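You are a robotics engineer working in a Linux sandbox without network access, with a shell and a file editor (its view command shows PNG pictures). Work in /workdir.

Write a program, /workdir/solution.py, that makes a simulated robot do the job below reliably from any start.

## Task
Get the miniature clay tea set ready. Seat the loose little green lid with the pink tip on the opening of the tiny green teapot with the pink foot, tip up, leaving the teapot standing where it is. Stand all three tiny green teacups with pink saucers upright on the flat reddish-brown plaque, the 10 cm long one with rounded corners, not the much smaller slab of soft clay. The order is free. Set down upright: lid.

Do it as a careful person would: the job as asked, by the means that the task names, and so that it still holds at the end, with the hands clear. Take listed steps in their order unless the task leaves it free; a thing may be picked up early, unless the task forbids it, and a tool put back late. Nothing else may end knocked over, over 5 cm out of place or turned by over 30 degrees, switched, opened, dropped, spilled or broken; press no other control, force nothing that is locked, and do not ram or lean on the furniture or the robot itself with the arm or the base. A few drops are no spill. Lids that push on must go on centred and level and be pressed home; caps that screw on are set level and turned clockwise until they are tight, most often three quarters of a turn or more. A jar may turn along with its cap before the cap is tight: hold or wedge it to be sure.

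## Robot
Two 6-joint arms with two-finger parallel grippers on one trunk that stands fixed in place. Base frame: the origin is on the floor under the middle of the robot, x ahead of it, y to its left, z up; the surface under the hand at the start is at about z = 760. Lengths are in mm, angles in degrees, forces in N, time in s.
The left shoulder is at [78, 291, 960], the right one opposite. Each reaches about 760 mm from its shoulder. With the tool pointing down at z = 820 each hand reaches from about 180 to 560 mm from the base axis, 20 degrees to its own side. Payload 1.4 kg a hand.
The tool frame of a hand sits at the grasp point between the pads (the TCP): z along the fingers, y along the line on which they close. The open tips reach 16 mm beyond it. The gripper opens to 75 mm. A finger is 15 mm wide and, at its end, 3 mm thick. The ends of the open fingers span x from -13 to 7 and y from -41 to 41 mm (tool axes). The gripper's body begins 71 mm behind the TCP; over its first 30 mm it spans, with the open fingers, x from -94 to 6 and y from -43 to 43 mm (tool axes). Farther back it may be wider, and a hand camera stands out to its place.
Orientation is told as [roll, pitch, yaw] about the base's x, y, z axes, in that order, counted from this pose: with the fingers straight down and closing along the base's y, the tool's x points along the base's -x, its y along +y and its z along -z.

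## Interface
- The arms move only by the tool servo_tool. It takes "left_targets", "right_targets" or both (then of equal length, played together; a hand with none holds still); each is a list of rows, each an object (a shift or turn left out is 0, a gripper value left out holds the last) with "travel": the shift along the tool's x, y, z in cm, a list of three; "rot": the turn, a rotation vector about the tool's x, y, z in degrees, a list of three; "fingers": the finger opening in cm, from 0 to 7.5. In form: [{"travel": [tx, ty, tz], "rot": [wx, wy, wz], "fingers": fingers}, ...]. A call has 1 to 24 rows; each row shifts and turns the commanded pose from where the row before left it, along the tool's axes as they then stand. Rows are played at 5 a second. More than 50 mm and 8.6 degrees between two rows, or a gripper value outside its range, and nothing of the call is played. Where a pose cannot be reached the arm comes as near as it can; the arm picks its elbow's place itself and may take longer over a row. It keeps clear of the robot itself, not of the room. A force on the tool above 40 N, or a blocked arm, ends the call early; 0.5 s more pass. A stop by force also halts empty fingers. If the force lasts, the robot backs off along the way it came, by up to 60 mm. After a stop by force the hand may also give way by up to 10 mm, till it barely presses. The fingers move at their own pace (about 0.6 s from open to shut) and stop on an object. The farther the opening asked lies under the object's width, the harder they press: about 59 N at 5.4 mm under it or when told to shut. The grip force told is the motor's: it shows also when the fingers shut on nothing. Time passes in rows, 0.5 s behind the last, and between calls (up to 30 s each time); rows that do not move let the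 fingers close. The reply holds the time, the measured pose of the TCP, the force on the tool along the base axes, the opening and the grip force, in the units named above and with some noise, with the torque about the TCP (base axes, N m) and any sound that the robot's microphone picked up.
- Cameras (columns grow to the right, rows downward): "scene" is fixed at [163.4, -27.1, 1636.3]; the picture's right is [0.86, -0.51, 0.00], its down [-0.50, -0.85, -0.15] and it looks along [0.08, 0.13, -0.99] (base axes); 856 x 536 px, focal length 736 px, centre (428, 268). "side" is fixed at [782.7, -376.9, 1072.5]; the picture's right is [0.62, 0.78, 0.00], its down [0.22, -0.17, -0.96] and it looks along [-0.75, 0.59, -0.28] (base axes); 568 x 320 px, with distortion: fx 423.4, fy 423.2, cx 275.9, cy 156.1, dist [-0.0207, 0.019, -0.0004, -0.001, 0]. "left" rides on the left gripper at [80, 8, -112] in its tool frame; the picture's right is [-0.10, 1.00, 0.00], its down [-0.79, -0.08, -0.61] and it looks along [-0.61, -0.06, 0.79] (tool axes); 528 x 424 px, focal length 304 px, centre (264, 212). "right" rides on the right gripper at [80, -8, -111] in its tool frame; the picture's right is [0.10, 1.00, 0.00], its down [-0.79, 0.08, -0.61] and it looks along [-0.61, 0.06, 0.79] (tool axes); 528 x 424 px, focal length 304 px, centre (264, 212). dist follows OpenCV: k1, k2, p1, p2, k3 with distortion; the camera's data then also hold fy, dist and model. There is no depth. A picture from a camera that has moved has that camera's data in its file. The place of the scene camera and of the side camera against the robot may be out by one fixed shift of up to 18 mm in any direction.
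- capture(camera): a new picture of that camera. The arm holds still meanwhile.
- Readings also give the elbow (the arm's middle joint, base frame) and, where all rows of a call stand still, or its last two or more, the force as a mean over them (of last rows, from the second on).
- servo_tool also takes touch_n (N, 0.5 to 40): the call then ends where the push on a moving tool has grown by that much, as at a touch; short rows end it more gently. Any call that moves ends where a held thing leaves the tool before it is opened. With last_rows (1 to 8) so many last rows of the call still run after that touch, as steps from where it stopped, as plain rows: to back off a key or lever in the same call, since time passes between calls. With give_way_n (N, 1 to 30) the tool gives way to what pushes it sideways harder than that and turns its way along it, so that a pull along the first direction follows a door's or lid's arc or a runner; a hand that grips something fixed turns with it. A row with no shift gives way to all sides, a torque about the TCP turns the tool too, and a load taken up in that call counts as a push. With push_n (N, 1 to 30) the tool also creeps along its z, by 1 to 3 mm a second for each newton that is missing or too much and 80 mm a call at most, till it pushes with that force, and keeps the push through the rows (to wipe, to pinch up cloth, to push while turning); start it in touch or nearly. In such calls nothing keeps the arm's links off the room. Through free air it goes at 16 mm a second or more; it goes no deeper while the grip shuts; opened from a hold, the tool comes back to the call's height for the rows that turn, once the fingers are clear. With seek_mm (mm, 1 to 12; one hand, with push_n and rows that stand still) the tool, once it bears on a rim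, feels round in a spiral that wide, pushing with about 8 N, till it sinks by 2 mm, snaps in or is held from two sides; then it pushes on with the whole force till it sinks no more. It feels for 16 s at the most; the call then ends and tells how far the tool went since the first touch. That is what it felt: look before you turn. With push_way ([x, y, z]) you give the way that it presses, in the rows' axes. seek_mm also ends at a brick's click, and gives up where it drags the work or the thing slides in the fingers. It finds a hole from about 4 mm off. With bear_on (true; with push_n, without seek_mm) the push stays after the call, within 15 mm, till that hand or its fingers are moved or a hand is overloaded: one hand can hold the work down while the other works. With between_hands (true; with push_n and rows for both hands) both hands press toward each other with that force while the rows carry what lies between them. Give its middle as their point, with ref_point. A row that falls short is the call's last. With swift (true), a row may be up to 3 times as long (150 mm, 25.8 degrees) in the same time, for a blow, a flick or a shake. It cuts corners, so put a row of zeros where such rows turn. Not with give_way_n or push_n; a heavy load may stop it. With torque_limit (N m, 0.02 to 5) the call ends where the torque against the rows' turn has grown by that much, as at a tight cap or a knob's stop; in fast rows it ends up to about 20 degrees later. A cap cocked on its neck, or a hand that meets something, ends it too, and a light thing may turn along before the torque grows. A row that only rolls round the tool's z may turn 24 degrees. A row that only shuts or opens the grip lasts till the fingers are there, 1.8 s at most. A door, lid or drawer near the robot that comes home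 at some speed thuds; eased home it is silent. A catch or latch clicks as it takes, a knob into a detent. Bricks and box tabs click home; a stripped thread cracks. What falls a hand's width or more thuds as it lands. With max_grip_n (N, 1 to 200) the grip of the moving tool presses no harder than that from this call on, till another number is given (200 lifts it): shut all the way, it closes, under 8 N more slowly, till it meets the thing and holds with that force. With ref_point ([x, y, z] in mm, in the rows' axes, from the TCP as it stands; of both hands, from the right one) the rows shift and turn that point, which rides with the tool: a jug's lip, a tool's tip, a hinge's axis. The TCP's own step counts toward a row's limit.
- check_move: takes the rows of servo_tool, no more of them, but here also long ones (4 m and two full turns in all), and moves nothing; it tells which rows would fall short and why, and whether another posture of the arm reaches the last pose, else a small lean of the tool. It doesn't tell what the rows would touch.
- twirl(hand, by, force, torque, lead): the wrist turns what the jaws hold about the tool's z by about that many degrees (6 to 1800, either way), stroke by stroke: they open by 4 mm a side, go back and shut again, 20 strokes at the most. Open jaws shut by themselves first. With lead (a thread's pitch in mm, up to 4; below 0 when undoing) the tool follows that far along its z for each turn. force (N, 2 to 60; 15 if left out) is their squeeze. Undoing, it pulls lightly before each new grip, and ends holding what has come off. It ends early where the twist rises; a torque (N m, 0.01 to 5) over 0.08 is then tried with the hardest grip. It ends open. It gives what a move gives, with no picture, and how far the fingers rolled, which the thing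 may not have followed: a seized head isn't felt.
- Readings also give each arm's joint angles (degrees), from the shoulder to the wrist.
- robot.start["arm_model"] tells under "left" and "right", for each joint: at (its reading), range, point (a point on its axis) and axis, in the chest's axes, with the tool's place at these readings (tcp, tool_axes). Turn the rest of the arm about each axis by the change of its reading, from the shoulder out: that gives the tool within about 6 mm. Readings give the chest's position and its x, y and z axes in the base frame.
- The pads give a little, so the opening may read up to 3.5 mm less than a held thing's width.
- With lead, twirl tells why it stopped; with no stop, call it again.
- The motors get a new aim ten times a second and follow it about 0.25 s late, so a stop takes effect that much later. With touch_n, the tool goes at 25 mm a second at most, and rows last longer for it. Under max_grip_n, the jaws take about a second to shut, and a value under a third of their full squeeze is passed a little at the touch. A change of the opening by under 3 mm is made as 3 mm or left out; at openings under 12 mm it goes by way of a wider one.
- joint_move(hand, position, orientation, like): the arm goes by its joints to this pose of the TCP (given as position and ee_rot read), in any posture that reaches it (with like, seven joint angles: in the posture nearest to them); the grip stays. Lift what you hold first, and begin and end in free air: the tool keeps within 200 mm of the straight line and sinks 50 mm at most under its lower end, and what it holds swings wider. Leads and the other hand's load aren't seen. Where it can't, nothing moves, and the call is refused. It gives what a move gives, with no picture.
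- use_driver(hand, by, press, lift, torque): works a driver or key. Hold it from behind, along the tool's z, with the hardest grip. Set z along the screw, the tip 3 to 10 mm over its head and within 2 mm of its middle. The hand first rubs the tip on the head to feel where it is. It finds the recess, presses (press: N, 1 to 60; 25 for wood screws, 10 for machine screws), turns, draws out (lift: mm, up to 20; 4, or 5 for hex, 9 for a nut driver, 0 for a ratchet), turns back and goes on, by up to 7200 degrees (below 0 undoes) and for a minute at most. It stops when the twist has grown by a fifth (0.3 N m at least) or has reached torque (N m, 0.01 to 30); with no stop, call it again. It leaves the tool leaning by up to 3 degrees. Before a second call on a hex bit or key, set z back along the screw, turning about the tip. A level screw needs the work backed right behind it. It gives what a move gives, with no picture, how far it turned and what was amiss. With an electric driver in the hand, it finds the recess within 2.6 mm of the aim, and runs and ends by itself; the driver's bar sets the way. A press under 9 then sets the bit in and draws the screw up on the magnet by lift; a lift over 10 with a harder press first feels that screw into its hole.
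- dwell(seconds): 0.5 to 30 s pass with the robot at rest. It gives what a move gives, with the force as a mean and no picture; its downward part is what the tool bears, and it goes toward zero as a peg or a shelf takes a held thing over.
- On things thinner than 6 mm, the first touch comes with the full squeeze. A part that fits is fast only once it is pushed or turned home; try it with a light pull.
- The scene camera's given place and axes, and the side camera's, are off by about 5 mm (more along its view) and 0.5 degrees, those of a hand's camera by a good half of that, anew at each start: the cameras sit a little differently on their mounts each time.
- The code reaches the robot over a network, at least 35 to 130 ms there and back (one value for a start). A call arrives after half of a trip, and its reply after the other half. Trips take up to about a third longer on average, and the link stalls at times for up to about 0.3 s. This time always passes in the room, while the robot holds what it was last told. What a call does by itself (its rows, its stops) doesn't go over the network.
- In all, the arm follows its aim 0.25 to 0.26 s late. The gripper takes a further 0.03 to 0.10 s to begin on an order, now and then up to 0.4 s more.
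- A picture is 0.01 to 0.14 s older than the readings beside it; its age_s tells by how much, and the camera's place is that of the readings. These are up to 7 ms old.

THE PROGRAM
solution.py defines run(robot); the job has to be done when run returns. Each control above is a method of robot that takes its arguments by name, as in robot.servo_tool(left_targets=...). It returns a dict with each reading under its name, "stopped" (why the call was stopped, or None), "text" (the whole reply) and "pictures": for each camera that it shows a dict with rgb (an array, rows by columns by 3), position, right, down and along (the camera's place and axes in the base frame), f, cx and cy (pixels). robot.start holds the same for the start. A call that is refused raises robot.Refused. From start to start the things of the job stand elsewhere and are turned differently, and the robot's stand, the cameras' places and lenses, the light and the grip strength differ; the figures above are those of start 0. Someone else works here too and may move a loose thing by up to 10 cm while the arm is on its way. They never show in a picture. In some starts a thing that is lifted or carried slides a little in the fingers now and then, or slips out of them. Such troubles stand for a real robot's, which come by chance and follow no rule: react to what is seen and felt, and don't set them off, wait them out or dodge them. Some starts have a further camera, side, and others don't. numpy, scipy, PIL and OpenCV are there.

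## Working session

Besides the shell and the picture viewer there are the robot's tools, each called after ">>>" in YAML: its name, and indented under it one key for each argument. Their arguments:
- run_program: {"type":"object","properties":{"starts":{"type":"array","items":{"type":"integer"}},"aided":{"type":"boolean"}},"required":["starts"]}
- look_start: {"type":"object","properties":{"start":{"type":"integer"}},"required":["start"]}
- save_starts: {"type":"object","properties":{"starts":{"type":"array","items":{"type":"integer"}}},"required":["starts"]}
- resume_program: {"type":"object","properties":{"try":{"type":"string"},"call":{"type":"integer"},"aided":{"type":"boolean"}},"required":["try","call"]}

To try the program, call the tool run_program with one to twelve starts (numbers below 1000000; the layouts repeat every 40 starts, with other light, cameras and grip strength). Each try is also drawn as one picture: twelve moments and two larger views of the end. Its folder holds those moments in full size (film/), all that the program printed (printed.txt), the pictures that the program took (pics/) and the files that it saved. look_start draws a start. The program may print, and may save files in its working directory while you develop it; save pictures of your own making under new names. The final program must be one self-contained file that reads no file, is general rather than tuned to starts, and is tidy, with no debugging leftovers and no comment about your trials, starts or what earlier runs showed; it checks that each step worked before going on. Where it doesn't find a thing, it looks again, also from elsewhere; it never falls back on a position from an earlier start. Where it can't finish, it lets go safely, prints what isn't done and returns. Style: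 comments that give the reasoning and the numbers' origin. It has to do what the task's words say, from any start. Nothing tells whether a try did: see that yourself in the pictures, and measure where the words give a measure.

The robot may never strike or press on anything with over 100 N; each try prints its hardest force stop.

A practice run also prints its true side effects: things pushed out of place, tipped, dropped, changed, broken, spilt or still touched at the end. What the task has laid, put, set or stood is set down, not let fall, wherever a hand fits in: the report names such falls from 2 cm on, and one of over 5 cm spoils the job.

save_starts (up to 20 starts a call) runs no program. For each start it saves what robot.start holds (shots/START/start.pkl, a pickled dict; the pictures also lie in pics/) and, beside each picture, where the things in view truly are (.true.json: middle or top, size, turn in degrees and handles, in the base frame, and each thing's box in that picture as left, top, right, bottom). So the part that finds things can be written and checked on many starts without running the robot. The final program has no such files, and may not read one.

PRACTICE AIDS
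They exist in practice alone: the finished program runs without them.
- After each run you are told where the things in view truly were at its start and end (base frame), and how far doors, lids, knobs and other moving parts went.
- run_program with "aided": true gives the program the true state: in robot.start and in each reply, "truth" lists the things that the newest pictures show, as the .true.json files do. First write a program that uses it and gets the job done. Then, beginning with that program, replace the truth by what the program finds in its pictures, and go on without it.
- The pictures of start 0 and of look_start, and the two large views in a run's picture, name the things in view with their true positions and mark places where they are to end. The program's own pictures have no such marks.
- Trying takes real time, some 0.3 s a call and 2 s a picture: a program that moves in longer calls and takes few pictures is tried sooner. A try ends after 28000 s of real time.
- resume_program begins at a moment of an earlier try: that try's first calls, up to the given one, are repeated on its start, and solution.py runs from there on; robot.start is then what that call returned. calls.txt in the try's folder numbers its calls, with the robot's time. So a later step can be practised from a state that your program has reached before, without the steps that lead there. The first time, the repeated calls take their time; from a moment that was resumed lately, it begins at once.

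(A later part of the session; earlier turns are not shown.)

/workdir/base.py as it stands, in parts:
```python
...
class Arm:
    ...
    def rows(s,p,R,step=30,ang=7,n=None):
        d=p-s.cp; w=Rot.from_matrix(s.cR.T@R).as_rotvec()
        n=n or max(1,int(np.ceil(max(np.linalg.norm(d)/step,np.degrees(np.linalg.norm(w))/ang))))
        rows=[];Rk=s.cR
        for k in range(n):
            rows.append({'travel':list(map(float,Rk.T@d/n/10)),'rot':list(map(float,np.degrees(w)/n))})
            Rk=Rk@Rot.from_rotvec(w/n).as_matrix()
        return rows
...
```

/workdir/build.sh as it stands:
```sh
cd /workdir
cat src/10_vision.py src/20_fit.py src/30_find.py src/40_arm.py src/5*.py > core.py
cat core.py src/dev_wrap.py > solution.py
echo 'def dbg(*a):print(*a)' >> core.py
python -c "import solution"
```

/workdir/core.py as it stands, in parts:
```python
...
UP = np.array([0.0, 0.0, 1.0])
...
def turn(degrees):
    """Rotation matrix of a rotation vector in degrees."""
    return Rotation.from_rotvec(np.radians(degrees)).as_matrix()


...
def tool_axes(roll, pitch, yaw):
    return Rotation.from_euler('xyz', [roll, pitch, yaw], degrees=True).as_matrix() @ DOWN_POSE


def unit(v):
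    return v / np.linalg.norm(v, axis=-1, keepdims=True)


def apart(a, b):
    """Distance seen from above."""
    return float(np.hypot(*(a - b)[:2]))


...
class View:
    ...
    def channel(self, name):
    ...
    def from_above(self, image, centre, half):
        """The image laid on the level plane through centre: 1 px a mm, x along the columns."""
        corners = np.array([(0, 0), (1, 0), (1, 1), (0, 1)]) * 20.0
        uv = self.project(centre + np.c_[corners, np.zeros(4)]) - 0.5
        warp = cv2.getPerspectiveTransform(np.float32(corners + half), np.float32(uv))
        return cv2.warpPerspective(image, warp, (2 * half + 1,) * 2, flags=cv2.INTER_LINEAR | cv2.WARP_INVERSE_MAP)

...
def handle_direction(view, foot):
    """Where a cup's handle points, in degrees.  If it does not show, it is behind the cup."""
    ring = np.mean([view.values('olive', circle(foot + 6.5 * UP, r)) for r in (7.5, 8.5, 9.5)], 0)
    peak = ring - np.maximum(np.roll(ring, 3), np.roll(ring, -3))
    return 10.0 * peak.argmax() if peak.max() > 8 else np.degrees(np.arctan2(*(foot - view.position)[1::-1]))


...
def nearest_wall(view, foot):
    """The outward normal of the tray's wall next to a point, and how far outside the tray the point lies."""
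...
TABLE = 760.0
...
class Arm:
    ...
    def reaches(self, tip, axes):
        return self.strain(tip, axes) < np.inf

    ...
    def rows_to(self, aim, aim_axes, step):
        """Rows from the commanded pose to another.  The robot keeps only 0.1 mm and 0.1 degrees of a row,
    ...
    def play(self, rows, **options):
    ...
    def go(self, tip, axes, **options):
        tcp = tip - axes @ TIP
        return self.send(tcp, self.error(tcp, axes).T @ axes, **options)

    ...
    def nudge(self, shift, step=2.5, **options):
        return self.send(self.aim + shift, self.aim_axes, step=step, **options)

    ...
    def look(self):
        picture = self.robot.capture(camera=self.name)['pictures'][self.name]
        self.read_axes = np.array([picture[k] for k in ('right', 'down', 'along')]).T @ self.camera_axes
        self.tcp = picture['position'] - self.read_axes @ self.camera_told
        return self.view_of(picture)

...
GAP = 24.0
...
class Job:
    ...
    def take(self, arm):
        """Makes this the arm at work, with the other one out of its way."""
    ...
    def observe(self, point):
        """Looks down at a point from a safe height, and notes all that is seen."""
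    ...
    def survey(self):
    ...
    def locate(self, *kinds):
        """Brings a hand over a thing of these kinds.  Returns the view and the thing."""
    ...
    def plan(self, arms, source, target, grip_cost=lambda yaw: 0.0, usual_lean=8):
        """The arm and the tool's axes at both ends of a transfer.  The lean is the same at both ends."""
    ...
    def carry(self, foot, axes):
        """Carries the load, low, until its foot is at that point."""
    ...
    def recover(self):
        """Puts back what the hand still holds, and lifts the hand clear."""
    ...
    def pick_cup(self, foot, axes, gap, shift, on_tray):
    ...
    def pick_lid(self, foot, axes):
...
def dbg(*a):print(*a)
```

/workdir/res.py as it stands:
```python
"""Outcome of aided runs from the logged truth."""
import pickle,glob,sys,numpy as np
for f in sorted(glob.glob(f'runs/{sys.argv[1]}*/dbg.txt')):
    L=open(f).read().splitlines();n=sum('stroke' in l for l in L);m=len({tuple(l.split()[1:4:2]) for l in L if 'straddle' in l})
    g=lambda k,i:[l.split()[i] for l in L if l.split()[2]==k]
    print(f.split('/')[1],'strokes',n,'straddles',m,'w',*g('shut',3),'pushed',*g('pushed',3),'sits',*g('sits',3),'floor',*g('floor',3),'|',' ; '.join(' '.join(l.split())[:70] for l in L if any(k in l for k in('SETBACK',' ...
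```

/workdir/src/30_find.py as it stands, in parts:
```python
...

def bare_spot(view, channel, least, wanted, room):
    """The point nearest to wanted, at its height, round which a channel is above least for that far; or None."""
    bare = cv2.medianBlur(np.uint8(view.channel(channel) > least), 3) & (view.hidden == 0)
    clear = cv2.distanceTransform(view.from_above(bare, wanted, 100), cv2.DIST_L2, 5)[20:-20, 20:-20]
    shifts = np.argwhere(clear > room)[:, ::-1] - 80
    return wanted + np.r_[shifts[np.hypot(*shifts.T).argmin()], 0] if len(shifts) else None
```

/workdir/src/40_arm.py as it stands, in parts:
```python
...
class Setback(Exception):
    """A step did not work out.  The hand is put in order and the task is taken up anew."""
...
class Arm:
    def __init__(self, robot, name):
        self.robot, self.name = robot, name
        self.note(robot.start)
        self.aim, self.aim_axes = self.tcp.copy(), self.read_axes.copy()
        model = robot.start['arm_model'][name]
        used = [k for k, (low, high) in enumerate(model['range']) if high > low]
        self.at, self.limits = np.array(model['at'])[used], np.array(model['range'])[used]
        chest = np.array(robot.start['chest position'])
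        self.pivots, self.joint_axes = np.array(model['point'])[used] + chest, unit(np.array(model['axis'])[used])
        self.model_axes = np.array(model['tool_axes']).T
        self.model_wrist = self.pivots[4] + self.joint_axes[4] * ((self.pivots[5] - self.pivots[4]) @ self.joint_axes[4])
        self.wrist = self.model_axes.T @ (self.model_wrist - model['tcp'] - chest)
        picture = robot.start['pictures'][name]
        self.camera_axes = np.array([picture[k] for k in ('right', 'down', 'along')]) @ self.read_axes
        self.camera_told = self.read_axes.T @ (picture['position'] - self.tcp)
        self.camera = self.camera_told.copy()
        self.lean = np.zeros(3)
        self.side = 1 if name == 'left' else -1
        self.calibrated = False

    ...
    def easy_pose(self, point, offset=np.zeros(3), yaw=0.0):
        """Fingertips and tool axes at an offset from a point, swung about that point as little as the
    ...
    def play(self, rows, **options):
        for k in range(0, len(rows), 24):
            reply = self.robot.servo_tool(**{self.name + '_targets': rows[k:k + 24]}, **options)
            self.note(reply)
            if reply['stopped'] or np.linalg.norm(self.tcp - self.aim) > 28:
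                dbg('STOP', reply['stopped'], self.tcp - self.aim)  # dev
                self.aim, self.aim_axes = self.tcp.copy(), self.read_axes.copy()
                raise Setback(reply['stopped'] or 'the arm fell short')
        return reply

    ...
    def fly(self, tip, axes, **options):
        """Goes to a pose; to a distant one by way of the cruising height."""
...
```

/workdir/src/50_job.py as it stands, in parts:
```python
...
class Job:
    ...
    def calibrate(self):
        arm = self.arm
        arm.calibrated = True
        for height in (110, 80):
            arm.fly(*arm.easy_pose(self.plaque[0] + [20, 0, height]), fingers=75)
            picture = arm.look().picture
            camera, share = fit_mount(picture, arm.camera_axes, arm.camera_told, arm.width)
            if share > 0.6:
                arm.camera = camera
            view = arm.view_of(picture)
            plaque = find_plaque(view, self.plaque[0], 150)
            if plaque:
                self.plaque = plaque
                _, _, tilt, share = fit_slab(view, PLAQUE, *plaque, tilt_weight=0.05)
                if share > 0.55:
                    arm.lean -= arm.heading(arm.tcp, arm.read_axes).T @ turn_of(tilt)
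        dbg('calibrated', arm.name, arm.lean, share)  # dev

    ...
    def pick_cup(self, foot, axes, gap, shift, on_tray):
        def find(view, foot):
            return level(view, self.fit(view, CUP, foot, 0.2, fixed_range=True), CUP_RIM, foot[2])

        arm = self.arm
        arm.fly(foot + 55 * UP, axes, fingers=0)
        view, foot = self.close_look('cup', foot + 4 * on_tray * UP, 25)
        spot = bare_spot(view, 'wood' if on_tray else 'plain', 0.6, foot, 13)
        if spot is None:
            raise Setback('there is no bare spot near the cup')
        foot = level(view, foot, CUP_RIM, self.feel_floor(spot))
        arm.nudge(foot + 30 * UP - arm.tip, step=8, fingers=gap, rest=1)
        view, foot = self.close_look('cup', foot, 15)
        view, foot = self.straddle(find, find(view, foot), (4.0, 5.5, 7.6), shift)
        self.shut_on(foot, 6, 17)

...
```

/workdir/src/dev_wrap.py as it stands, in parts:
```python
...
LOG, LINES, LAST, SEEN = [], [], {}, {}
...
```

>>> run_program:
  starts: [44,70,48,49,51,52,53,56,58,59]
  aided: true

```text
start 44: the program ran to its end; ended at 280 s after 225 calls; force stops 0; side effects: none; picture: runs/026_start44/film.png
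truly, at the start (base frame, mm): clay teapot lid middle [406.0, 313.0, 766.0], turned -166.0 degrees; clay teapot middle [563.0, 164.0, 771.0], turned -169.0 degrees; clay teacup with pressed-on saucer middle [503.0, -121.0, 770.0], turned -80.0 degrees; clay base plaque top [380.0, 50.0, 766.0], turned -90.0 degrees; clay teacup with pressed-on saucer middle [515.0, -86.0, 769.0], turned -128.0 degrees; clay teacup with pressed-on saucer middle [495.0, -45.0, 769.0], turned 51.0 degrees; clay base plaque middle [380.0, 50.0, 763.0], turned -90.0 degrees; orange clay figurine middle [512.0, 67.0, 779.0], turned -90.0 degrees; clay ox middle [539.0, 73.0, 787.0], turned -90.0 degrees; clay watermelon half middle [583.0, 74.0, 800.0], turned -90.0 degrees; clay watermelon half middle [580.0, 64.0, 800.0], turned -90.0 degrees; blue clay figurine middle [635.0, 234.0, 782.0], turned -90.0 degrees; clay watermelon middle [584.0, 52.0, 804.0], turned -90.0 degrees; clay strawberry middle [598.0, 71.0, 801.0], turned -90.0 degrees; clay doll middle [644.0, 217.0, 784.0], turned -90.0 degrees; clay fruit cart middle [596.0, 61.0, 780.0], turned -90.0 degrees
truly, at the end (base frame, mm): clay teapot lid middle [560.0, 165.0, 786.0], turned -38.0 degrees; clay teapot middle [559.0, 164.0, 771.0], turned -168.0 degrees; clay teacup with pressed-on saucer middle [376.0, 76.0, 772.0], turned 44.0 degrees; clay base plaque top [380.0, 50.0, 766.0], turned -90.0 degrees; clay teacup with pressed-on saucer middle [374.0, 22.0, 771.0], turned -119.0 degrees; clay teacup with pressed-on saucer middle [396.0, 49.0, 771.0], turned 28.0 degrees; clay plum middle [509.0, -360.0, 773.0], turned -40.0 degrees; clay lemon middle [509.0, -326.0, 773.0], turned -90.0 degrees; banding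 wheel plate middle [340.0, -580.0, 814.0], turned to -0.0 degrees (shut 0.0, open 360.0); clay flatbread middle [509.0, -290.0, 769.0], turned -90.0 degrees; clay plate middle [507.0, -252.0, 769.0], turned -90.0 degrees; clay cooking pot middle [549.0, -336.0, 774.0], turned -90.0 degrees; clay pail middle [551.0, -372.0, 777.0], turned -90.0 degrees; banding wheel middle [340.0, -580.0, 778.0], turned -90.0 degrees; clay water pitcher middle [553.0, -302.0, 776.0], turned -90.0 degrees; clay plate middle [507.0, -218.0, 769.0], turned -90.0 degrees
truly, parts that move: banding wheel plate turns from 0 (shut) to 360 (open) degrees: -0 at the start, -0 to -0 on the way, -0 at the end; clay house door turns from 0 (shut) to 100 (open) degrees: 38 at the start, 38 to 38 on the way, 38 at the end
lid True cups True
49 pictures;

start 70: the program ran to its end; ended at 606 s after 472 calls; force stops 0; side effects: none; picture: runs/026_start70/film.png
truly, at the start (base frame, mm): clay teapot lid middle [359.0, 229.0, 766.0], turned 172.0 degrees; clay teapot middle [583.0, 299.0, 771.0], turned 159.0 degrees; clay teacup with pressed-on saucer middle [512.0, -68.0, 770.0], turned -70.0 degrees; clay base plaque top [380.0, 100.0, 766.0], turned -90.0 degrees; clay teacup with pressed-on saucer middle [515.0, -36.0, 769.0], turned -128.0 degrees; clay teacup with pressed-on saucer middle [558.0, -13.0, 765.0], turned -98.0 degrees; clay base plaque middle [380.0, 100.0, 763.0], turned -90.0 degrees; orange clay figurine middle [512.0, 117.0, 779.0], turned -90.0 degrees; small wooden tray middle [515.0, -35.0, 764.0], turned -90.0 degrees; clay ox middle [540.0, 123.0, 787.0], turned -90.0 degrees; clay plate middle [507.0, -168.0, 769.0], turned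 -90.0 degrees; clay watermelon half middle [583.0, 124.0, 800.0], turned -90.0 degrees; clay plate middle [507.0, -202.0, 769.0], turned -90.0 degrees; clay watermelon half middle [580.0, 114.0, 800.0], turned -90.0 degrees; clay watermelon middle [584.0, 102.0, 804.0], turned -90.0 degrees; clay cooking stove middle [543.0, -162.0, 774.0], turned -82.0 degrees
truly, at the end (base frame, mm): clay teapot lid middle [585.0, 298.0, 786.0], turned 172.0 degrees; clay teapot middle [583.0, 299.0, 771.0], turned 159.0 degrees; clay teacup with pressed-on saucer middle [375.0, 74.0, 772.0], turned -102.0 degrees; clay base plaque top [380.0, 100.0, 766.0], turned -90.0 degrees; clay teacup with pressed-on saucer middle [380.0, 128.0, 771.0], turned -99.0 degrees; clay teacup with pressed-on saucer middle [568.0, -12.0, 765.0], turned -98.0 degrees; banding wheel plate middle [340.0, -530.0, 814.0], turned to -0.0 degrees (shut 0.0, open 360.0); banding wheel middle [340.0, -530.0, 778.0], turned -90.0 degrees; clay plum middle [509.0, -310.0, 773.0], turned -40.0 degrees; clay lemon middle [509.0, -276.0, 773.0], turned -90.0 degrees; clay flatbread middle [509.0, -240.0, 769.0], turned -90.0 degrees; clay pail middle [551.0, -322.0, 777.0], turned -90.0 degrees; clay cooking pot middle [549.0, -286.0, 774.0], turned -90.0 degrees; clay plate middle [507.0, -202.0, 769.0], turned -90.0 degrees; clay water pitcher middle [553.0, -252.0, 776.0], turned -90.0 degrees; clay plate middle [507.0, -168.0, 769.0], turned -90.0 degrees
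truly, parts that move: banding wheel plate turns from 0 (shut) to 360 (open) degrees: -0 at the start, -0 to -0 on the way, -0 at the end; clay house door turns from 0 (shut) to 100 (open) degrees: 38 at the start, 38 to 38 on the way, 38 at the end
lid True cups False
96 pictures; the grip is 0.0 mm wide; the grip is 0.0 mm wide; the grip is 0.0 mm wide; the grip is 0.0 mm wide; the grip is 0.0 mm wide; the grip is 0.0 mm wide

start 48: the program ran to its end; ended at 257 s after 204 calls; force stops 0; side effects: none; picture: runs/026_start48/film.png
truly, at the start (base frame, mm): clay teapot lid middle [289.0, 317.0, 766.0], turned -19.0 degrees; clay teapot middle [386.0, 246.0, 771.0], turned 2.0 degrees; clay teacup with pressed-on saucer middle [399.0, -79.0, 770.0], turned -145.0 degrees; clay base plaque top [280.0, 100.0, 766.0], turned -90.0 degrees; clay teacup with pressed-on saucer middle [415.0, -36.0, 769.0], turned -128.0 degrees; clay teacup with pressed-on saucer middle [438.0, 3.0, 769.0], turned 171.0 degrees; clay base plaque middle [280.0, 100.0, 763.0], turned -90.0 degrees; small wooden tray middle [415.0, -35.0, 764.0], turned -90.0 degrees; orange clay figurine middle [412.0, 117.0, 779.0], turned -90.0 degrees; clay plate middle [407.0, -168.0, 769.0], turned -90.0 degrees; clay ox middle [440.0, 123.0, 787.0], turned -90.0 degrees; clay cooking stove middle [443.0, -162.0, 774.0], turned -82.0 degrees; clay plate middle [407.0, -202.0, 769.0], turned -90.0 degrees; clay watermelon middle [484.0, 102.0, 804.0], turned -90.0 degrees; clay watermelon half middle [480.0, 114.0, 800.0], turned -90.0 degrees; clay watermelon half middle [483.0, 124.0, 800.0], turned -90.0 degrees
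truly, at the end (base frame, mm): clay teapot lid middle [384.0, 246.0, 786.0], turned -65.0 degrees; clay teapot middle [386.0, 246.0, 771.0], turned 2.0 degrees; clay teacup with pressed-on saucer middle [290.0, 101.0, 772.0], turned -145.0 degrees; clay base plaque top [280.0, 100.0, 766.0], turned -90.0 degrees; clay teacup with pressed-on saucer middle [269.0, 70.0, 771.0], turned -105.0 degrees; clay teacup with pressed-on saucer middle [270.0, 121.0, 771.0], turned -101.0 degrees; clay plum middle [409.0, -310.0, 773.0], turned -40.0 degrees; clay lemon middle [409.0, -276.0, 773.0], turned -90.0 degrees; clay pail middle [451.0, -322.0, 777.0], turned -90.0 degrees; clay cooking pot middle [449.0, -286.0, 774.0], turned -90.0 degrees; banding wheel plate middle [240.0, -530.0, 814.0], turned to -0.0 degrees (shut 0.0, open 360.0); clay flatbread middle [409.0, -240.0, 769.0], turned -90.0 degrees; clay water pitcher middle [453.0, -252.0, 776.0], turned -90.0 degrees; clay charpai cot middle [507.0, -306.0, 778.0], turned -98.0 degrees; clay plate middle [407.0, -202.0, 769.0], turned -90.0 degrees; display board middle [465.0, -240.0, 764.0], turned -90.0 degrees
truly, parts that move: banding wheel plate turns from 0 (shut) to 360 (open) degrees: -0 at the start, -0 to -0 on the way, -0 at the end; clay house door turns from 0 (shut) to 100 (open) degrees: 38 at the start, 38 to 38 on the way, 38 at the end
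lid True cups True
46 pictures;

start 49: the program ran to its end; ended at 261 s after 200 calls; force stops 0; side effects: none; picture: runs/026_start49/film.png
truly, at the start (base frame, mm): clay teapot lid middle [289.0, 124.0, 766.0], turned -97.0 degrees; clay teapot middle [469.0, 253.0, 771.0], turned -148.0 degrees; clay teacup with pressed-on saucer middle [431.0, -121.0, 770.0], turned 41.0 degrees; clay base plaque top [280.0, 50.0, 766.0], turned -90.0 degrees; clay teacup with pressed-on saucer middle [415.0, -86.0, 769.0], turned -128.0 degrees; clay teacup with pressed-on saucer middle [408.0, -41.0, 769.0], turned -161.0 degrees; small wooden tray middle [415.0, -85.0, 764.0], turned -90.0 degrees; clay plate middle [407.0, -218.0, 769.0], turned -90.0 degrees; orange clay figurine middle [412.0, 67.0, 779.0], turned -90.0 degrees; clay ox middle [439.0, 74.0, 787.0], turned -90.0 degrees; clay cooking stove middle [443.0, -212.0, 774.0], turned -82.0 degrees; clay base plaque middle [280.0, 50.0, 763.0], turned -90.0 degrees; clay watermelon half middle [483.0, 74.0, 800.0], turned -90.0 degrees; clay plate middle [407.0, -252.0, 769.0], turned -90.0 degrees; clay watermelon half middle [480.0, 64.0, 800.0], turned -90.0 degrees; clay watermelon middle [484.0, 53.0, 804.0], turned -90.0 degrees
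truly, at the end (base frame, mm): clay teapot lid middle [471.0, 254.0, 786.0], turned -59.0 degrees; clay teapot middle [469.0, 253.0, 771.0], turned -148.0 degrees; clay teacup with pressed-on saucer middle [292.0, 51.0, 772.0], turned 41.0 degrees; clay base plaque top [280.0, 50.0, 766.0], turned -90.0 degrees; clay teacup with pressed-on saucer middle [272.0, 23.0, 771.0], turned -104.0 degrees; clay teacup with pressed-on saucer middle [277.0, 67.0, 771.0], turned -90.0 degrees; clay plum middle [409.0, -360.0, 773.0], turned -40.0 degrees; clay lemon middle [409.0, -326.0, 773.0], turned -90.0 degrees; clay flatbread middle [409.0, -290.0, 769.0], turned -90.0 degrees; clay pail middle [451.0, -372.0, 777.0], turned -90.0 degrees; clay cooking pot middle [449.0, -336.0, 774.0], turned -90.0 degrees; clay water pitcher middle [453.0, -302.0, 776.0], turned -90.0 degrees; clay plate middle [407.0, -252.0, 769.0], turned -90.0 degrees; clay griddle middle [447.0, -260.0, 770.0], turned -110.0 degrees; display board middle [465.0, -290.0, 764.0], turned -90.0 degrees; clay plate middle [407.0, -218.0, 769.0], turned -90.0 degrees
truly, parts that move: clay house door turns from 0 (shut) to 100 (open) degrees: 38 at the start, 38 to 38 on the way, 38 at the end
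lid True cups True
46 pictures; stopped in row 2 (right hand): the held th

start 51: the program ran to its end; ended at 251 s after 209 calls; force stops 0; side effects: none; picture: runs/026_start51/film.png
truly, at the start (base frame, mm): clay teapot lid middle [394.0, 175.0, 766.0], turned -39.0 degrees; clay teapot middle [492.0, 180.0, 771.0], turned -55.0 degrees; clay teacup with pressed-on saucer middle [504.0, -172.0, 770.0], turned 107.0 degrees; clay base plaque top [380.0, 0.0, 766.0], turned -90.0 degrees; clay teacup with pressed-on saucer middle [515.0, -136.0, 769.0], turned -128.0 degrees; clay teacup with pressed-on saucer middle [508.0, -96.0, 769.0], turned 92.0 degrees; clay base plaque middle [380.0, 0.0, 763.0], turned -90.0 degrees; orange clay figurine middle [512.0, 17.0, 779.0], turned -90.0 degrees; clay ox middle [539.0, 23.0, 787.0], turned -90.0 degrees; clay watermelon half middle [583.0, 24.0, 800.0], turned -90.0 degrees; clay watermelon half middle [580.0, 14.0, 800.0], turned -90.0 degrees; clay watermelon middle [584.0, 2.0, 804.0], turned -90.0 degrees; clay strawberry middle [598.0, 21.0, 801.0], turned -90.0 degrees; clay fruit cart middle [596.0, 11.0, 780.0], turned -90.0 degrees; clay orange middle [609.0, 22.0, 803.0], turned -90.0 degrees; small wooden tray middle [515.0, -135.0, 764.0], turned -90.0 degrees
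truly, at the end (base frame, mm): clay teapot lid middle [491.0, 182.0, 786.0], turned -39.0 degrees; clay teapot middle [492.0, 180.0, 771.0], turned -55.0 degrees; clay teacup with pressed-on saucer middle [370.0, -27.0, 772.0], turned 69.0 degrees; clay base plaque top [380.0, 0.0, 766.0], turned -90.0 degrees; clay teacup with pressed-on saucer middle [390.0, -2.0, 771.0], turned -120.0 degrees; clay teacup with pressed-on saucer middle [370.0, 27.0, 771.0], turned 84.0 degrees; clay flatbread middle [509.0, -340.0, 769.0], turned -90.0 degrees; clay plate middle [507.0, -302.0, 769.0], turned -90.0 degrees; clay plate middle [507.0, -268.0, 769.0], turned -90.0 degrees; clay cooking pot middle [549.0, -386.0, 774.0], turned -90.0 degrees; clay water pitcher middle [553.0, -352.0, 776.0], turned -90.0 degrees; clay griddle middle [547.0, -310.0, 770.0], turned -110.0 degrees; clay pail middle [551.0, -422.0, 777.0], turned -90.0 degrees; clay cooking stove middle [543.0, -262.0, 774.0], turned -82.0 degrees; banding wheel plate middle [340.0, -630.0, 814.0], turned to -0.0 degrees (shut 0.0, open 360.0); display board middle [565.0, -340.0, 764.0], turned -90.0 degrees
truly, parts that move: clay house door turns from 0 (shut) to 100 (open) degrees: 38 at the start, 38 to 38 on the way, 38 at the end; banding wheel plate turns from 0 (shut) to 360 (open) degrees: -0 at the start, -0 to -0 on the way, -0 at the end
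lid True cups True
46 pictures;

start 52: the program ran to its end; ended at 303 s after 239 calls; force stops 0; side effects: none; picture: runs/026_start52/film.png
truly, at the start (base frame, mm): clay teapot lid middle [457.0, 272.0, 766.0], turned 124.0 degrees; clay teapot middle [525.0, 245.0, 771.0], turned 176.0 degrees; clay teacup with pressed-on saucer middle [539.0, -72.0, 770.0], turned -29.0 degrees; clay base plaque top [380.0, 100.0, 766.0], turned -90.0 degrees; clay teacup with pressed-on saucer middle [515.0, -36.0, 769.0], turned -128.0 degrees; clay teacup with pressed-on saucer middle [540.0, 5.0, 769.0], turned 54.0 degrees; clay plate middle [507.0, -168.0, 769.0], turned -90.0 degrees; clay plate middle [507.0, -202.0, 769.0], turned -90.0 degrees; clay cooking stove middle [543.0, -162.0, 774.0], turned -82.0 degrees; clay lemon middle [509.0, -276.0, 773.0], turned -90.0 degrees; small wooden tray middle [515.0, -35.0, 764.0], turned -90.0 degrees; clay griddle middle [547.0, -210.0, 770.0], turned -110.0 degrees; clay plum middle [509.0, -310.0, 773.0], turned -40.0 degrees; display board middle [565.0, -240.0, 764.0], turned -90.0 degrees; clay water well middle [607.0, -167.0, 793.0], turned -80.0 degrees; clay tree middle [613.0, -228.0, 803.0], turned -60.0 degrees
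truly, at the end (base frame, mm): clay teapot lid middle [527.0, 245.0, 786.0], turned 163.0 degrees; clay teapot middle [525.0, 245.0, 771.0], turned 176.0 degrees; clay teacup with pressed-on saucer middle [400.0, 102.0, 772.0], turned 33.0 degrees; clay base plaque top [380.0, 100.0, 766.0], turned -90.0 degrees; clay teacup with pressed-on saucer middle [374.0, 130.0, 771.0], turned -105.0 degrees; clay teacup with pressed-on saucer middle [380.0, 77.0, 771.0], turned 77.0 degrees; banding wheel plate middle [340.0, -530.0, 814.0], turned to -0.0 degrees (shut 0.0, open 360.0); banding wheel middle [340.0, -530.0, 778.0], turned -90.0 degrees; clay plum middle [509.0, -310.0, 773.0], turned -40.0 degrees; clay lemon middle [509.0, -276.0, 773.0], turned -90.0 degrees; clay flatbread middle [509.0, -240.0, 769.0], turned -90.0 degrees; clay pail middle [551.0, -322.0, 777.0], turned -90.0 degrees; clay cooking pot middle [549.0, -286.0, 774.0], turned -90.0 degrees; clay plate middle [507.0, -202.0, 769.0], turned -90.0 degrees; clay water pitcher middle [553.0, -252.0, 776.0], turned -90.0 degrees; clay plate middle [507.0, -168.0, 769.0], turned -90.0 degrees
truly, parts that move: banding wheel plate turns from 0 (shut) to 360 (open) degrees: -0 at the start, -0 to -0 on the way, -0 at the end; clay house door turns from 0 (shut) to 100 (open) degrees: 38 at the start, 38 to 38 on the way, 38 at the end
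lid True cups True
52 pictures; the cup is no longer there

start 53: the program ran to its end; ended at 262 s after 202 calls; force stops 0; side effects: none; picture: runs/026_start53/film.png
truly, at the start (base frame, mm): clay teapot lid middle [402.0, 251.0, 766.0], turned -139.0 degrees; clay teapot middle [483.0, 247.0, 771.0], turned -86.0 degrees; clay teacup with pressed-on saucer middle [533.0, -69.0, 770.0], turned 7.0 degrees; clay base plaque top [380.0, 100.0, 766.0], turned -90.0 degrees; clay teacup with pressed-on saucer middle [515.0, -36.0, 769.0], turned -128.0 degrees; clay teacup with pressed-on saucer middle [525.0, 5.0, 769.0], turned -119.0 degrees; clay base plaque middle [380.0, 100.0, 763.0], turned -90.0 degrees; orange clay figurine middle [512.0, 117.0, 779.0], turned -90.0 degrees; clay ox middle [540.0, 123.0, 787.0], turned -90.0 degrees; clay watermelon half middle [583.0, 124.0, 800.0], turned -90.0 degrees; clay watermelon half middle [580.0, 114.0, 800.0], turned -90.0 degrees; clay watermelon middle [584.0, 102.0, 804.0], turned -90.0 degrees; clay strawberry middle [598.0, 121.0, 801.0], turned -90.0 degrees; clay fruit cart middle [596.0, 111.0, 780.0], turned -90.0 degrees; clay orange middle [609.0, 122.0, 803.0], turned -90.0 degrees; small wooden tray middle [515.0, -35.0, 764.0], turned -90.0 degrees
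truly, at the end (base frame, mm): clay teapot lid middle [483.0, 249.0, 786.0], turned -165.0 degrees; clay teapot middle [484.0, 247.0, 771.0], turned -85.0 degrees; clay teacup with pressed-on saucer middle [396.0, 96.0, 772.0], turned 36.0 degrees; clay base plaque top [380.0, 100.0, 766.0], turned -90.0 degrees; clay teacup with pressed-on saucer middle [378.0, 75.0, 771.0], turned -99.0 degrees; clay teacup with pressed-on saucer middle [381.0, 128.0, 771.0], turned -98.0 degrees; banding wheel plate middle [340.0, -530.0, 814.0], turned to -0.0 degrees (shut 0.0, open 360.0); clay plum middle [509.0, -310.0, 773.0], turned -40.0 degrees; clay lemon middle [509.0, -276.0, 773.0], turned -90.0 degrees; clay flatbread middle [509.0, -240.0, 769.0], turned -90.0 degrees; clay pail middle [551.0, -322.0, 777.0], turned -90.0 degrees; clay cooking pot middle [549.0, -286.0, 774.0], turned -90.0 degrees; clay plate middle [507.0, -202.0, 769.0], turned -90.0 degrees; clay water pitcher middle [553.0, -252.0, 776.0], turned -90.0 degrees; clay plate middle [507.0, -168.0, 769.0], turned -90.0 degrees; clay griddle middle [547.0, -210.0, 770.0], turned -110.0 degrees
truly, parts that move: clay house door turns from 0 (shut) to 100 (open) degrees: 38 at the start, 38 to 38 on the way, 38 at the end; banding wheel plate turns from 0 (shut) to 360 (open) degrees: -0 at the start, -0 to -0 on the way, -0 at the end
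lid True cups True
44 pictures;

start 56: the program ran to its end; ended at 266 s after 206 calls; force stops 0; side effects: none; picture: runs/026_start56/film.png
truly, at the start (base frame, mm): clay teapot lid middle [338.0, 139.0, 766.0], turned 33.0 degrees; clay teapot middle [523.0, 219.0, 771.0], turned 67.0 degrees; clay teacup with pressed-on saucer middle [512.0, -118.0, 770.0], turned -70.0 degrees; clay base plaque top [380.0, 50.0, 766.0], turned -90.0 degrees; clay teacup with pressed-on saucer middle [515.0, -86.0, 769.0], turned -128.0 degrees; clay teacup with pressed-on saucer middle [494.0, -46.0, 769.0], turned -20.0 degrees; clay plate middle [507.0, -218.0, 769.0], turned -90.0 degrees; clay plate middle [507.0, -252.0, 769.0], turned -90.0 degrees; clay base plaque middle [380.0, 50.0, 763.0], turned -90.0 degrees; clay cooking stove middle [543.0, -212.0, 774.0], turned -82.0 degrees; small wooden tray middle [515.0, -85.0, 764.0], turned -90.0 degrees; orange clay figurine middle [512.0, 67.0, 779.0], turned -90.0 degrees; clay flatbread middle [509.0, -290.0, 769.0], turned -90.0 degrees; clay ox middle [539.0, 73.0, 787.0], turned -90.0 degrees; clay griddle middle [547.0, -260.0, 770.0], turned -110.0 degrees; clay lemon middle [509.0, -326.0, 773.0], turned -90.0 degrees
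truly, at the end (base frame, mm): clay teapot lid middle [522.0, 217.0, 786.0], turned 101.0 degrees; clay teapot middle [523.0, 219.0, 771.0], turned 67.0 degrees; clay teacup with pressed-on saucer middle [379.0, 79.0, 772.0], turned 29.0 degrees; clay base plaque top [380.0, 50.0, 766.0], turned -90.0 degrees; clay teacup with pressed-on saucer middle [377.0, 24.0, 771.0], turned -108.0 degrees; clay teacup with pressed-on saucer middle [399.0, 54.0, 771.0], turned 25.0 degrees; banding wheel plate middle [340.0, -580.0, 814.0], turned to -0.0 degrees (shut 0.0, open 360.0); clay lemon middle [509.0, -326.0, 773.0], turned -90.0 degrees; clay flatbread middle [509.0, -290.0, 769.0], turned -90.0 degrees; clay plate middle [507.0, -252.0, 769.0], turned -90.0 degrees; clay cooking pot middle [549.0, -336.0, 774.0], turned -90.0 degrees; clay pail middle [551.0, -372.0, 777.0], turned -90.0 degrees; clay water pitcher middle [553.0, -302.0, 776.0], turned -90.0 degrees; clay plate middle [507.0, -218.0, 769.0], turned -90.0 degrees; clay griddle middle [547.0, -260.0, 770.0], turned -110.0 degrees; display board middle [565.0, -290.0, 764.0], turned -90.0 degrees
truly, parts that move: clay house door turns from 0 (shut) to 100 (open) degrees: 38 at the start, 38 to 38 on the way, 38 at the end; banding wheel plate turns from 0 (shut) to 360 (open) degrees: -0 at the start, -0 to -0 on the way, -0 at the end
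lid True cups True
45 pictures;

start 58: the program ran to its end; ended at 256 s after 198 calls; force stops 0; side effects: none; picture: runs/026_start58/film.png
truly, at the start (base frame, mm): clay teapot lid middle [370.0, 210.0, 766.0], turned 33.0 degrees; clay teapot middle [481.0, 157.0, 771.0], turned 10.0 degrees; clay teacup with pressed-on saucer middle [448.0, -125.0, 770.0], turned 91.0 degrees; clay base plaque top [330.0, 50.0, 766.0], turned -90.0 degrees; clay teacup with pressed-on saucer middle [465.0, -86.0, 769.0], turned -128.0 degrees; clay teacup with pressed-on saucer middle [449.0, -44.0, 769.0], turned -157.0 degrees; clay base plaque middle [330.0, 50.0, 763.0], turned -90.0 degrees; clay plate middle [457.0, -218.0, 769.0], turned -90.0 degrees; small wooden tray middle [465.0, -85.0, 764.0], turned -90.0 degrees; orange clay figurine middle [462.0, 67.0, 779.0], turned -90.0 degrees; clay plate middle [457.0, -252.0, 769.0], turned -90.0 degrees; clay cooking stove middle [493.0, -212.0, 774.0], turned -82.0 degrees; clay ox middle [489.0, 73.0, 787.0], turned -90.0 degrees; clay flatbread middle [459.0, -290.0, 769.0], turned -90.0 degrees; clay griddle middle [497.0, -260.0, 770.0], turned -110.0 degrees; clay watermelon half middle [533.0, 74.0, 800.0], turned -90.0 degrees
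truly, at the end (base frame, mm): clay teapot lid middle [479.0, 158.0, 786.0], turned 40.0 degrees; clay teapot middle [481.0, 157.0, 771.0], turned 9.0 degrees; clay teacup with pressed-on saucer middle [321.0, 23.0, 772.0], turned 71.0 degrees; clay base plaque top [330.0, 50.0, 766.0], turned -90.0 degrees; clay teacup with pressed-on saucer middle [321.0, 74.0, 771.0], turned -111.0 degrees; clay teacup with pressed-on saucer middle [343.0, 49.0, 771.0], turned -143.0 degrees; clay plum middle [459.0, -360.0, 773.0], turned -40.0 degrees; clay lemon middle [459.0, -326.0, 773.0], turned -90.0 degrees; clay flatbread middle [459.0, -290.0, 769.0], turned -90.0 degrees; clay pail middle [501.0, -372.0, 777.0], turned -90.0 degrees; clay cooking pot middle [499.0, -336.0, 774.0], turned -90.0 degrees; clay plate middle [457.0, -252.0, 769.0], turned -90.0 degrees; clay water pitcher middle [503.0, -302.0, 776.0], turned -90.0 degrees; banding wheel plate middle [290.0, -580.0, 814.0], turned to -0.0 degrees (shut 0.0, open 360.0); clay plate middle [457.0, -218.0, 769.0], turned -90.0 degrees; clay griddle middle [497.0, -260.0, 770.0], turned -110.0 degrees
truly, parts that move: clay house door turns from 0 (shut) to 100 (open) degrees: 38 at the start, 38 to 38 on the way, 38 at the end; banding wheel plate turns from 0 (shut) to 360 (open) degrees: -0 at the start, -0 to -0 on the way, -0 at the end
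lid True cups True
45 pictures;

start 59: the program ran to its end; ended at 253 s after 203 calls; force stops 0; side effects: none; picture: runs/026_start59/film.png
truly, at the start (base frame, mm): clay teapot lid middle [225.0, 222.0, 766.0], turned 145.0 degrees; clay teapot middle [384.0, 306.0, 771.0], turned -138.0 degrees; clay teacup with pressed-on saucer middle [430.0, -79.0, 770.0], turned -154.0 degrees; clay base plaque top [280.0, 100.0, 766.0], turned -90.0 degrees; clay teacup with pressed-on saucer middle [415.0, -36.0, 769.0], turned -128.0 degrees; clay teacup with pressed-on saucer middle [391.0, 9.0, 769.0], turned 154.0 degrees; orange clay figurine middle [412.0, 117.0, 779.0], turned -90.0 degrees; clay base plaque middle [280.0, 100.0, 763.0], turned -90.0 degrees; clay ox middle [440.0, 123.0, 787.0], turned -90.0 degrees; small wooden tray middle [415.0, -35.0, 764.0], turned -90.0 degrees; clay watermelon half middle [483.0, 124.0, 800.0], turned -90.0 degrees; clay plate middle [407.0, -168.0, 769.0], turned -90.0 degrees; clay watermelon half middle [480.0, 114.0, 800.0], turned -90.0 degrees; clay watermelon middle [484.0, 102.0, 804.0], turned -90.0 degrees; clay strawberry middle [498.0, 121.0, 801.0], turned -90.0 degrees; blue clay figurine middle [535.0, 284.0, 782.0], turned -90.0 degrees
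truly, at the end (base frame, mm): clay teapot lid middle [387.0, 308.0, 786.0], turned -162.0 degrees; clay teapot middle [384.0, 306.0, 771.0], turned -138.0 degrees; clay teacup with pressed-on saucer middle [288.0, 99.0, 772.0], turned -145.0 degrees; clay base plaque top [280.0, 100.0, 766.0], turned -90.0 degrees; clay teacup with pressed-on saucer middle [269.0, 125.0, 771.0], turned -113.0 degrees; clay teacup with pressed-on saucer middle [280.0, 72.0, 771.0], turned 162.0 degrees; clay plum middle [409.0, -310.0, 773.0], turned -40.0 degrees; clay lemon middle [409.0, -276.0, 773.0], turned -90.0 degrees; clay cooking pot middle [449.0, -286.0, 774.0], turned -90.0 degrees; clay flatbread middle [409.0, -240.0, 769.0], turned -90.0 degrees; banding wheel plate middle [240.0, -530.0, 814.0], turned to -0.0 degrees (shut 0.0, open 360.0); clay water pitcher middle [453.0, -252.0, 776.0], turned -90.0 degrees; clay charpai cot middle [507.0, -306.0, 778.0], turned -98.0 degrees; clay plate middle [407.0, -202.0, 769.0], turned -90.0 degrees; display board middle [465.0, -240.0, 764.0], turned -90.0 degrees; clay griddle middle [447.0, -210.0, 770.0], turned -110.0 degrees
truly, parts that move: banding wheel plate turns from 0 (shut) to 360 (open) degrees: -0 at the start, -0 to -0 on the way, -0 at the end; clay house door turns from 0 (shut) to 100 (open) degrees: 38 at the start, 38 to 38 on the way, 38 at the end
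lid True cups True
45 pictures;
```

```bash
cd /workdir && python res.py 026 | cut -c1-420; grep -h " lip " runs/026*/dbg.txt | awk '{printf $4" "}'; echo; grep -B6 -A6 "held th" runs/026_start49/dbg.txt | cut -c1-170; grep -A22 "placed 2" runs/026_start70/dbg.txt | head -30 | cut -c1-130
```

```text
026_start44 strokes 6 straddles 7 w 10.70 9.30 9.60 10.30 pushed -1.51 sits 1.00 floor 4.16 3.86 2.87 | 
026_start48 strokes 3 straddles 7 w 10.80 9.00 10.10 9.70 pushed -2.23 sits 0.72 floor 1.11 0.81 1.66 | 
026_start49 strokes 3 straddles 7 w 10.60 9.40 9.80 9.60 pushed -2.24 sits 0.43 floor 0.13 0.02 0.41 | 44 248 tilt teacup wit [286.0, 86.0, 797.0] 11 ; 45 249 tilt teacup wit [286.0, 87.0, 795.0] 11 ; 45 251 SETBACK stopped in row 2 (right hand): the held thing left the 
026_start51 strokes 2 straddles 8 w 10.80 10.10 9.10 10.10 pushed -2.29 sits 0.58 floor 1.13 1.46 1.77 | 
026_start52 strokes 3 straddles 7 w 10.50 9.60 9.00 10.20 pushed -2.58 sits 0.65 floor 1.17 0.93 1.13 1.63 | 37 173 SETBACK the cup is no longer there
026_start53 strokes 2 straddles 7 w 10.60 8.90 9.60 9.90 pushed -2.22 sits 1.13 floor 4.43 5.37 4.22 | 
026_start56 strokes 2 straddles 7 w 10.60 9.20 9.90 9.20 pushed -1.82 sits 0.42 floor 1.00 1.17 1.71 | 
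026_start58 strokes 2 straddles 7 w 10.70 9.90 9.60 9.30 pushed -2.48 sits 0.70 floor 0.96 1.39 1.30 | 
026_start59 strokes 2 straddles 8 w 10.90 9.60 9.90 9.60 pushed -2.35 sits 0.42 floor 0.73 0.60 0.35 | 
026_start70 strokes 12 straddles 36 w 10.70 10.30 9.20 0.00 0.00 0.00 0.00 0.00 0.00 pushed -2.37 sits 0.82 floor 1.21 0.93 9.22 8.02 8.72 8.72 9.31 9.64 | 58 327 SETBACK the grip is 0.0 mm wide ; 64 369 SETBACK the grip is 0.0 mm wide ; 71 415 SETBACK the grip is 0.0 mm wide ; 78 463 SETBACK the grip is 0.0 mm wide ; 87 536 SETBACK the grip is 0.0 mm wide ; 96 599 SETBACK the grip is 0.0 mm wide
0.14 -0.30 0.26 0.52 0.55 0.25 -1.03 -0.09 1.50 -0.31 
 43   241 straddle 1 [-1.39 -1.01  6.14] 6.30
 44   241 straddle 1 [-0.86 -0.51  6.41] 6.51
 44   243 shut 9.60 [-1.11 -1.21  6.34]
 44   248    tilt teacup wit [286.0, 86.0, 797.0] 11
 45   248 spot [ -9.58 -12.09 -30.12]
 45   249    tilt teacup wit [286.0, 87.0, 795.0] 11
 45   251 STOP stopped in row 2 (right hand): the held thing left the tool; the commanded pose is now the measured one [-0.55 -4.59 -5.8 ]
 45   251 SETBACK stopped in row 2 (right hand): the held thing left the tool; the commanded pose is now the measured one
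 46   257 placed 3
 49   260 placed 2
 49   260 plan 2 -1 10.17 25 30.00 52.50
 50   263 plan 1 -1 17.95 30 0.00 52.50
 50   263 cup [562.58 -12.27 760.  ] 260.00 [ 1. -0. -0.] 7.00
 51   272 press 1 8.78 12.79
 51   274 floor 9.22
 53   286 straddle 0 [6.7  1.14 5.37] 0.11
 53   292 straddle 1 [-0.94 -1.54  4.53] 3.93
 53   297 straddle 2 [2.81 1.56 9.61] 6.63
 54   301 straddle 3 [2.31 1.42 7.49] 4.86
 54   306 straddle 4 [1.06 1.54 7.59] 5.69
 55   306 straddle 4 [2.93 1.01 7.15] 4.13
 55   310 straddle 5 [-2.1  -0.66  4.53] 4.60
 56   310 straddle 5 [ 0.   -1.91  3.97] 2.80
 57   316 straddle 6 [0.38 0.04 4.92] 3.48
 57   322 straddle 7 [ 2.44 -0.26  8.6 ] 5.90
 58   322 straddle 7 [0.9  1.44 8.02] 6.22
 58   325 shut 0.00 [1.39 1.71 8.5 ]
 58   327 SETBACK the grip is 0.0 mm wide
 59   333 placed 2
 59   333 plan 2 -1 9.90 25 30.00 52.50
 60   335 plan 1 -1 19.24 30 0.00 52.50
 60   335 cup [562.5  -12.52 760.  ] 260.00 [ 1.   -0.03 -0.  ] 7.63
 61   345 press 1 7.94 13.55
 61   346 floor 8.02
 63   358 straddle 0 [7.26 0.32 5.76] 0.03
 63   365 straddle 1 [-0.24 -0.79  6.82] 5.76
 64   365 straddle 1 [1.48 0.29 6.5 ] 4.37
 64   367 shut 0.00 [2.35 0.11 6.7 ]
 64   369 SETBACK the grip is 0.0 mm wide
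```

```bash
cd /workdir && python - <<'E'
p='src/30_find.py';s=open(p).read()
a=s.index('def bare_spot(')
s=s[:a]+'''def bare_spot(view, channel, least, wanted, room):
    """A point near wanted, at its height, round which a channel is above least, if possible for as far as
    room; or None.  1 mm more of room is worth 6 mm of distance."""
    bare = cv2.medianBlur(np.uint8(view.channel(channel) > least), 3) & (view.hidden == 0)
    clear = cv2.distanceTransform(view.from_above(bare, wanted, 110), cv2.DIST_L2, 5)[30:-30, 30:-30].ravel()
    y, x = np.mgrid[-80:81, -80:81].reshape(2, -1)
    best = (6 * np.minimum(clear, room) - np.hypot(x, y)).argmax()
    return wanted + [x[best], y[best], 0] if clear[best] > 11 else None
'''
open(p,'w').write(s)

p='src/40_arm.py';s=open(p).read()
s=s.replace('''            reply = self.robot.servo_tool(**{self.name + '_targets': rows[k:k + 24]}, **options)
''','''            reply = self.robot.servo_tool(**{self.name + '_targets': rows[k:k + 24]}, **options)
''')
s=s.replace('''                self.aim, self.aim_axes = self.tcp.copy(), self.read_axes.copy()
                raise Setback(reply['stopped'] or 'the arm fell short')''','''                self.aim, self.aim_axes = self.tcp.copy(), self.read_axes.copy()
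                raise Setback(reply['stopped'] or 'the arm fell short')''')
open(p,'w').write(s)

p='src/50_job.py';s=open(p).read()
s=s.replace("0.6, foot, 13)","0.6, foot, 19 if on_tray else 25)")
s=s.replace('''            arm.fly(*arm.easy_pose(self.plaque[0] + [20, 0, height]), fingers=75)
''','''            arm.fly(*arm.easy_pose(self.plaque[0], np.array([20, 0, height])) or (arm.tip, arm.axes), fingers=75)
''')
open(p,'w').write(s)
E
grep -h "STOP" runs/02*/dbg.txt | cut -c11-200 | sort | uniq -c | sort -rn | head; cat src/dev_prof.py | head -30
```

```text
      1 STOP stopped in row 2 (right hand): the held thing left the tool; the commanded pose is now the measured one [-0.55 -4.59 -5.8 ]
      1 STOP stopped in row 11 (left hand): the held thing left the tool; the commanded pose is now the measured one [ 0.07  1.33 10.19]
      1 STOP stopped in row 1 (right hand): the force on the tool passed its limit at 40 N (the readings are from after the stop); the commanded pose is now the measured one [ -2.84   1.12 -11.73]
      1 STOP stopped in row 1 (left hand): the force on the tool passed its limit at 58 N (the readings are from after the stop); the commanded pose is now the measured one [ 2.85 -0.69  2.73]
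      1 STOP stopped in row 1 (left hand): the force on the tool passed its limit at 41 N (the readings are from after the stop); the commanded pose is now the measured one [ 1.95 -0.11  2.68]
      1 STOP stopped in row 1 (left hand): the force on the tool passed its limit at 40 N (the readings are from after the stop); the commanded pose is now the measured one [4.95 0.11 5.18]
      1 STOP None [ 108.28 -153.74    8.82]
      1 STOP None [  88.93 -127.06   10.4 ]


def _run(robot):
    job = Job(robot)
    job.plaque = find_plaque(View(robot.start['pictures']['scene']), np.array([400, 0, TABLE]), 350)
    job.take(job.arms[0])
    for s in ((260,150),(370,150),(330,280)): job.visit(s)
    arm = job.arm
    lid = job.locate('lid')[1]
    foot = lid.foot; axes = tool_axes(0, -4, arm.bearing(foot))
    arm.fly(foot + 42 * UP, axes, fingers=GAP)
    view, foot = job.close_look('lid', foot)
    foot = job.fit(view, LID, foot)
    arm.nudge(foot + 20 * UP - arm.tip, step=5)
    foot = job.fit(arm.look(), LID, foot)
    aim_axes = arm.aim_axes
    arm.touch(foot + UP); arm.relax()
    ends = np.array([(x, y * (arm.width / 2 + 1), 0) for x in (-5.3, 5.3) for y in (-1, 1)])
    floor = (arm.tip + ends @ arm.axes.T)[:, 2].min(); dbg('floor', floor)
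    view = arm.look(); foot = level(view, job.fit(view, LID, foot), 4.6, floor)
    ac = arm.axes[:, 1] * [1, 1, 0]
    for off, h in [(0,3),(1,3),(-1,2),(2,3),(-2,3),(0,3.5),(3,2),(-3,3),(0,4),(1,4),(0,4.5),(-1,4.5),(0,5),(0,5.5)]:
        arm.stroke(arm.aim_for(foot + off * ac + h * UP), aim_axes, 22); arm.relax()
        view = arm.look(); foot = level(view, job.fit(view, LID, foot), 4.6, floor)
        e = arm.tip - foot; t0 = arm.tip
        arm.grip(0, 20); w = arm.width; T = [t.get('tilt') for t in LAST['truth'] if t['name'] == 'clay teapot lid']
        dbg('across %.1f ahead %.1f h %.1f -> w %.1f tilt' % (e @ ac, e @ np.cross(ac, UP), e[2], w), T, 'moved', (arm.tip - t0).round(1))
        arm.grip(GAP); foot = foot + (e @ ac) * ac
    arm.nudge(40 * UP, step=8)
```

```bash
cd /workdir && cat > src/dev_drop.py <<'E'


def _run(robot):
    job = Job(robot); job.survey()
    rng = np.random.default_rng(int(job.arms[0].tcp[0] * 10))
    def drop(name, foot, axes, lean):
        arm = job.arm
        job.carry(foot, axes)
        axes = axes @ turn([0, lean, 0])
        if arm.reaches(arm.tip, axes): arm.go(arm.tip, axes)
        d = unit(np.r_[rng.normal(size=2), 0])
        rows = arm.rows_to(arm.aim + 45 * d, arm.aim_axes, 15); rows[0]['fingers'] = 2.4
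        arm.play(rows + [{}, {}]); job.load = None
        view = job.observe(foot)
        T = [t for t in LAST['truth'] if name in t['name']]
        t = min(T, key=lambda t: apart(np.array(t['centre']), foot)); c = np.array(t['centre'], float)
        dbg('DROPPED', name, c - foot, t['tilt'], t['centre'])
        if t['tilt'] < 10: return
        c[2] = TABLE
        job.observe(c)
        for h in (45, 28, 45, 28):
            axes = tool_axes(0, -rng.uniform(-25, 30), rng.uniform(-100, 100))
            tip = c + h * UP + np.r_[rng.normal(size=2) * 3, 0]
            if arm.reaches(tip, axes):
                arm.nudge(20 * UP, step=20); arm.go(tip, axes, rest=1, fingers=GAP); arm.look()
    job.take(job.arms[0]); lid = job.locate('lid')[1]
    _, pick, _ = job.plan([job.arm], lid.foot + 3 * UP, lid.foot + 25 * UP, usual_lean=5)
    job.pick_lid(lid.foot, pick)
    drop('teapot lid', lid.foot + 39 * UP, pick, 0)
    for k in range(3):
        try:
            job.take(job.arms[1]); view, cup = job.locate('cup')
            normal, gap = nearest_wall(view, cup.foot); handle = handle_direction(view, cup.foot)
            spot = job.plaque[0] + [[-10, -100, 0], [0, 0, 0], [-20, -170, 0]][k]
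            if gap > 0: break
            _, pick, place = job.plan([job.arm], cup.foot + 8 * UP, spot + 8 * UP, lambda yaw: 5 * np.sin(np.radians(yaw - handle)) ** 4)
            job.pick_cup(cup.foot, pick, 20, np.zeros(3), True)
            job.leads = [lead for lead in job.leads if apart(lead.foot, cup.foot) > 20]
            drop('teacup', spot + 36 * UP, place, [-40, -15, 45][k])
            job.leads = [lead for lead in job.leads if lead.foot[0] > spot[0] + 60]
        except Setback as e:
            dbg('SETBACK', e); job.recover()
E
sh build.sh; cat core.py src/dev_wrap.py src/dev_drop.py > solution.py; python -c "import solution"
```

```text
(no output)
```

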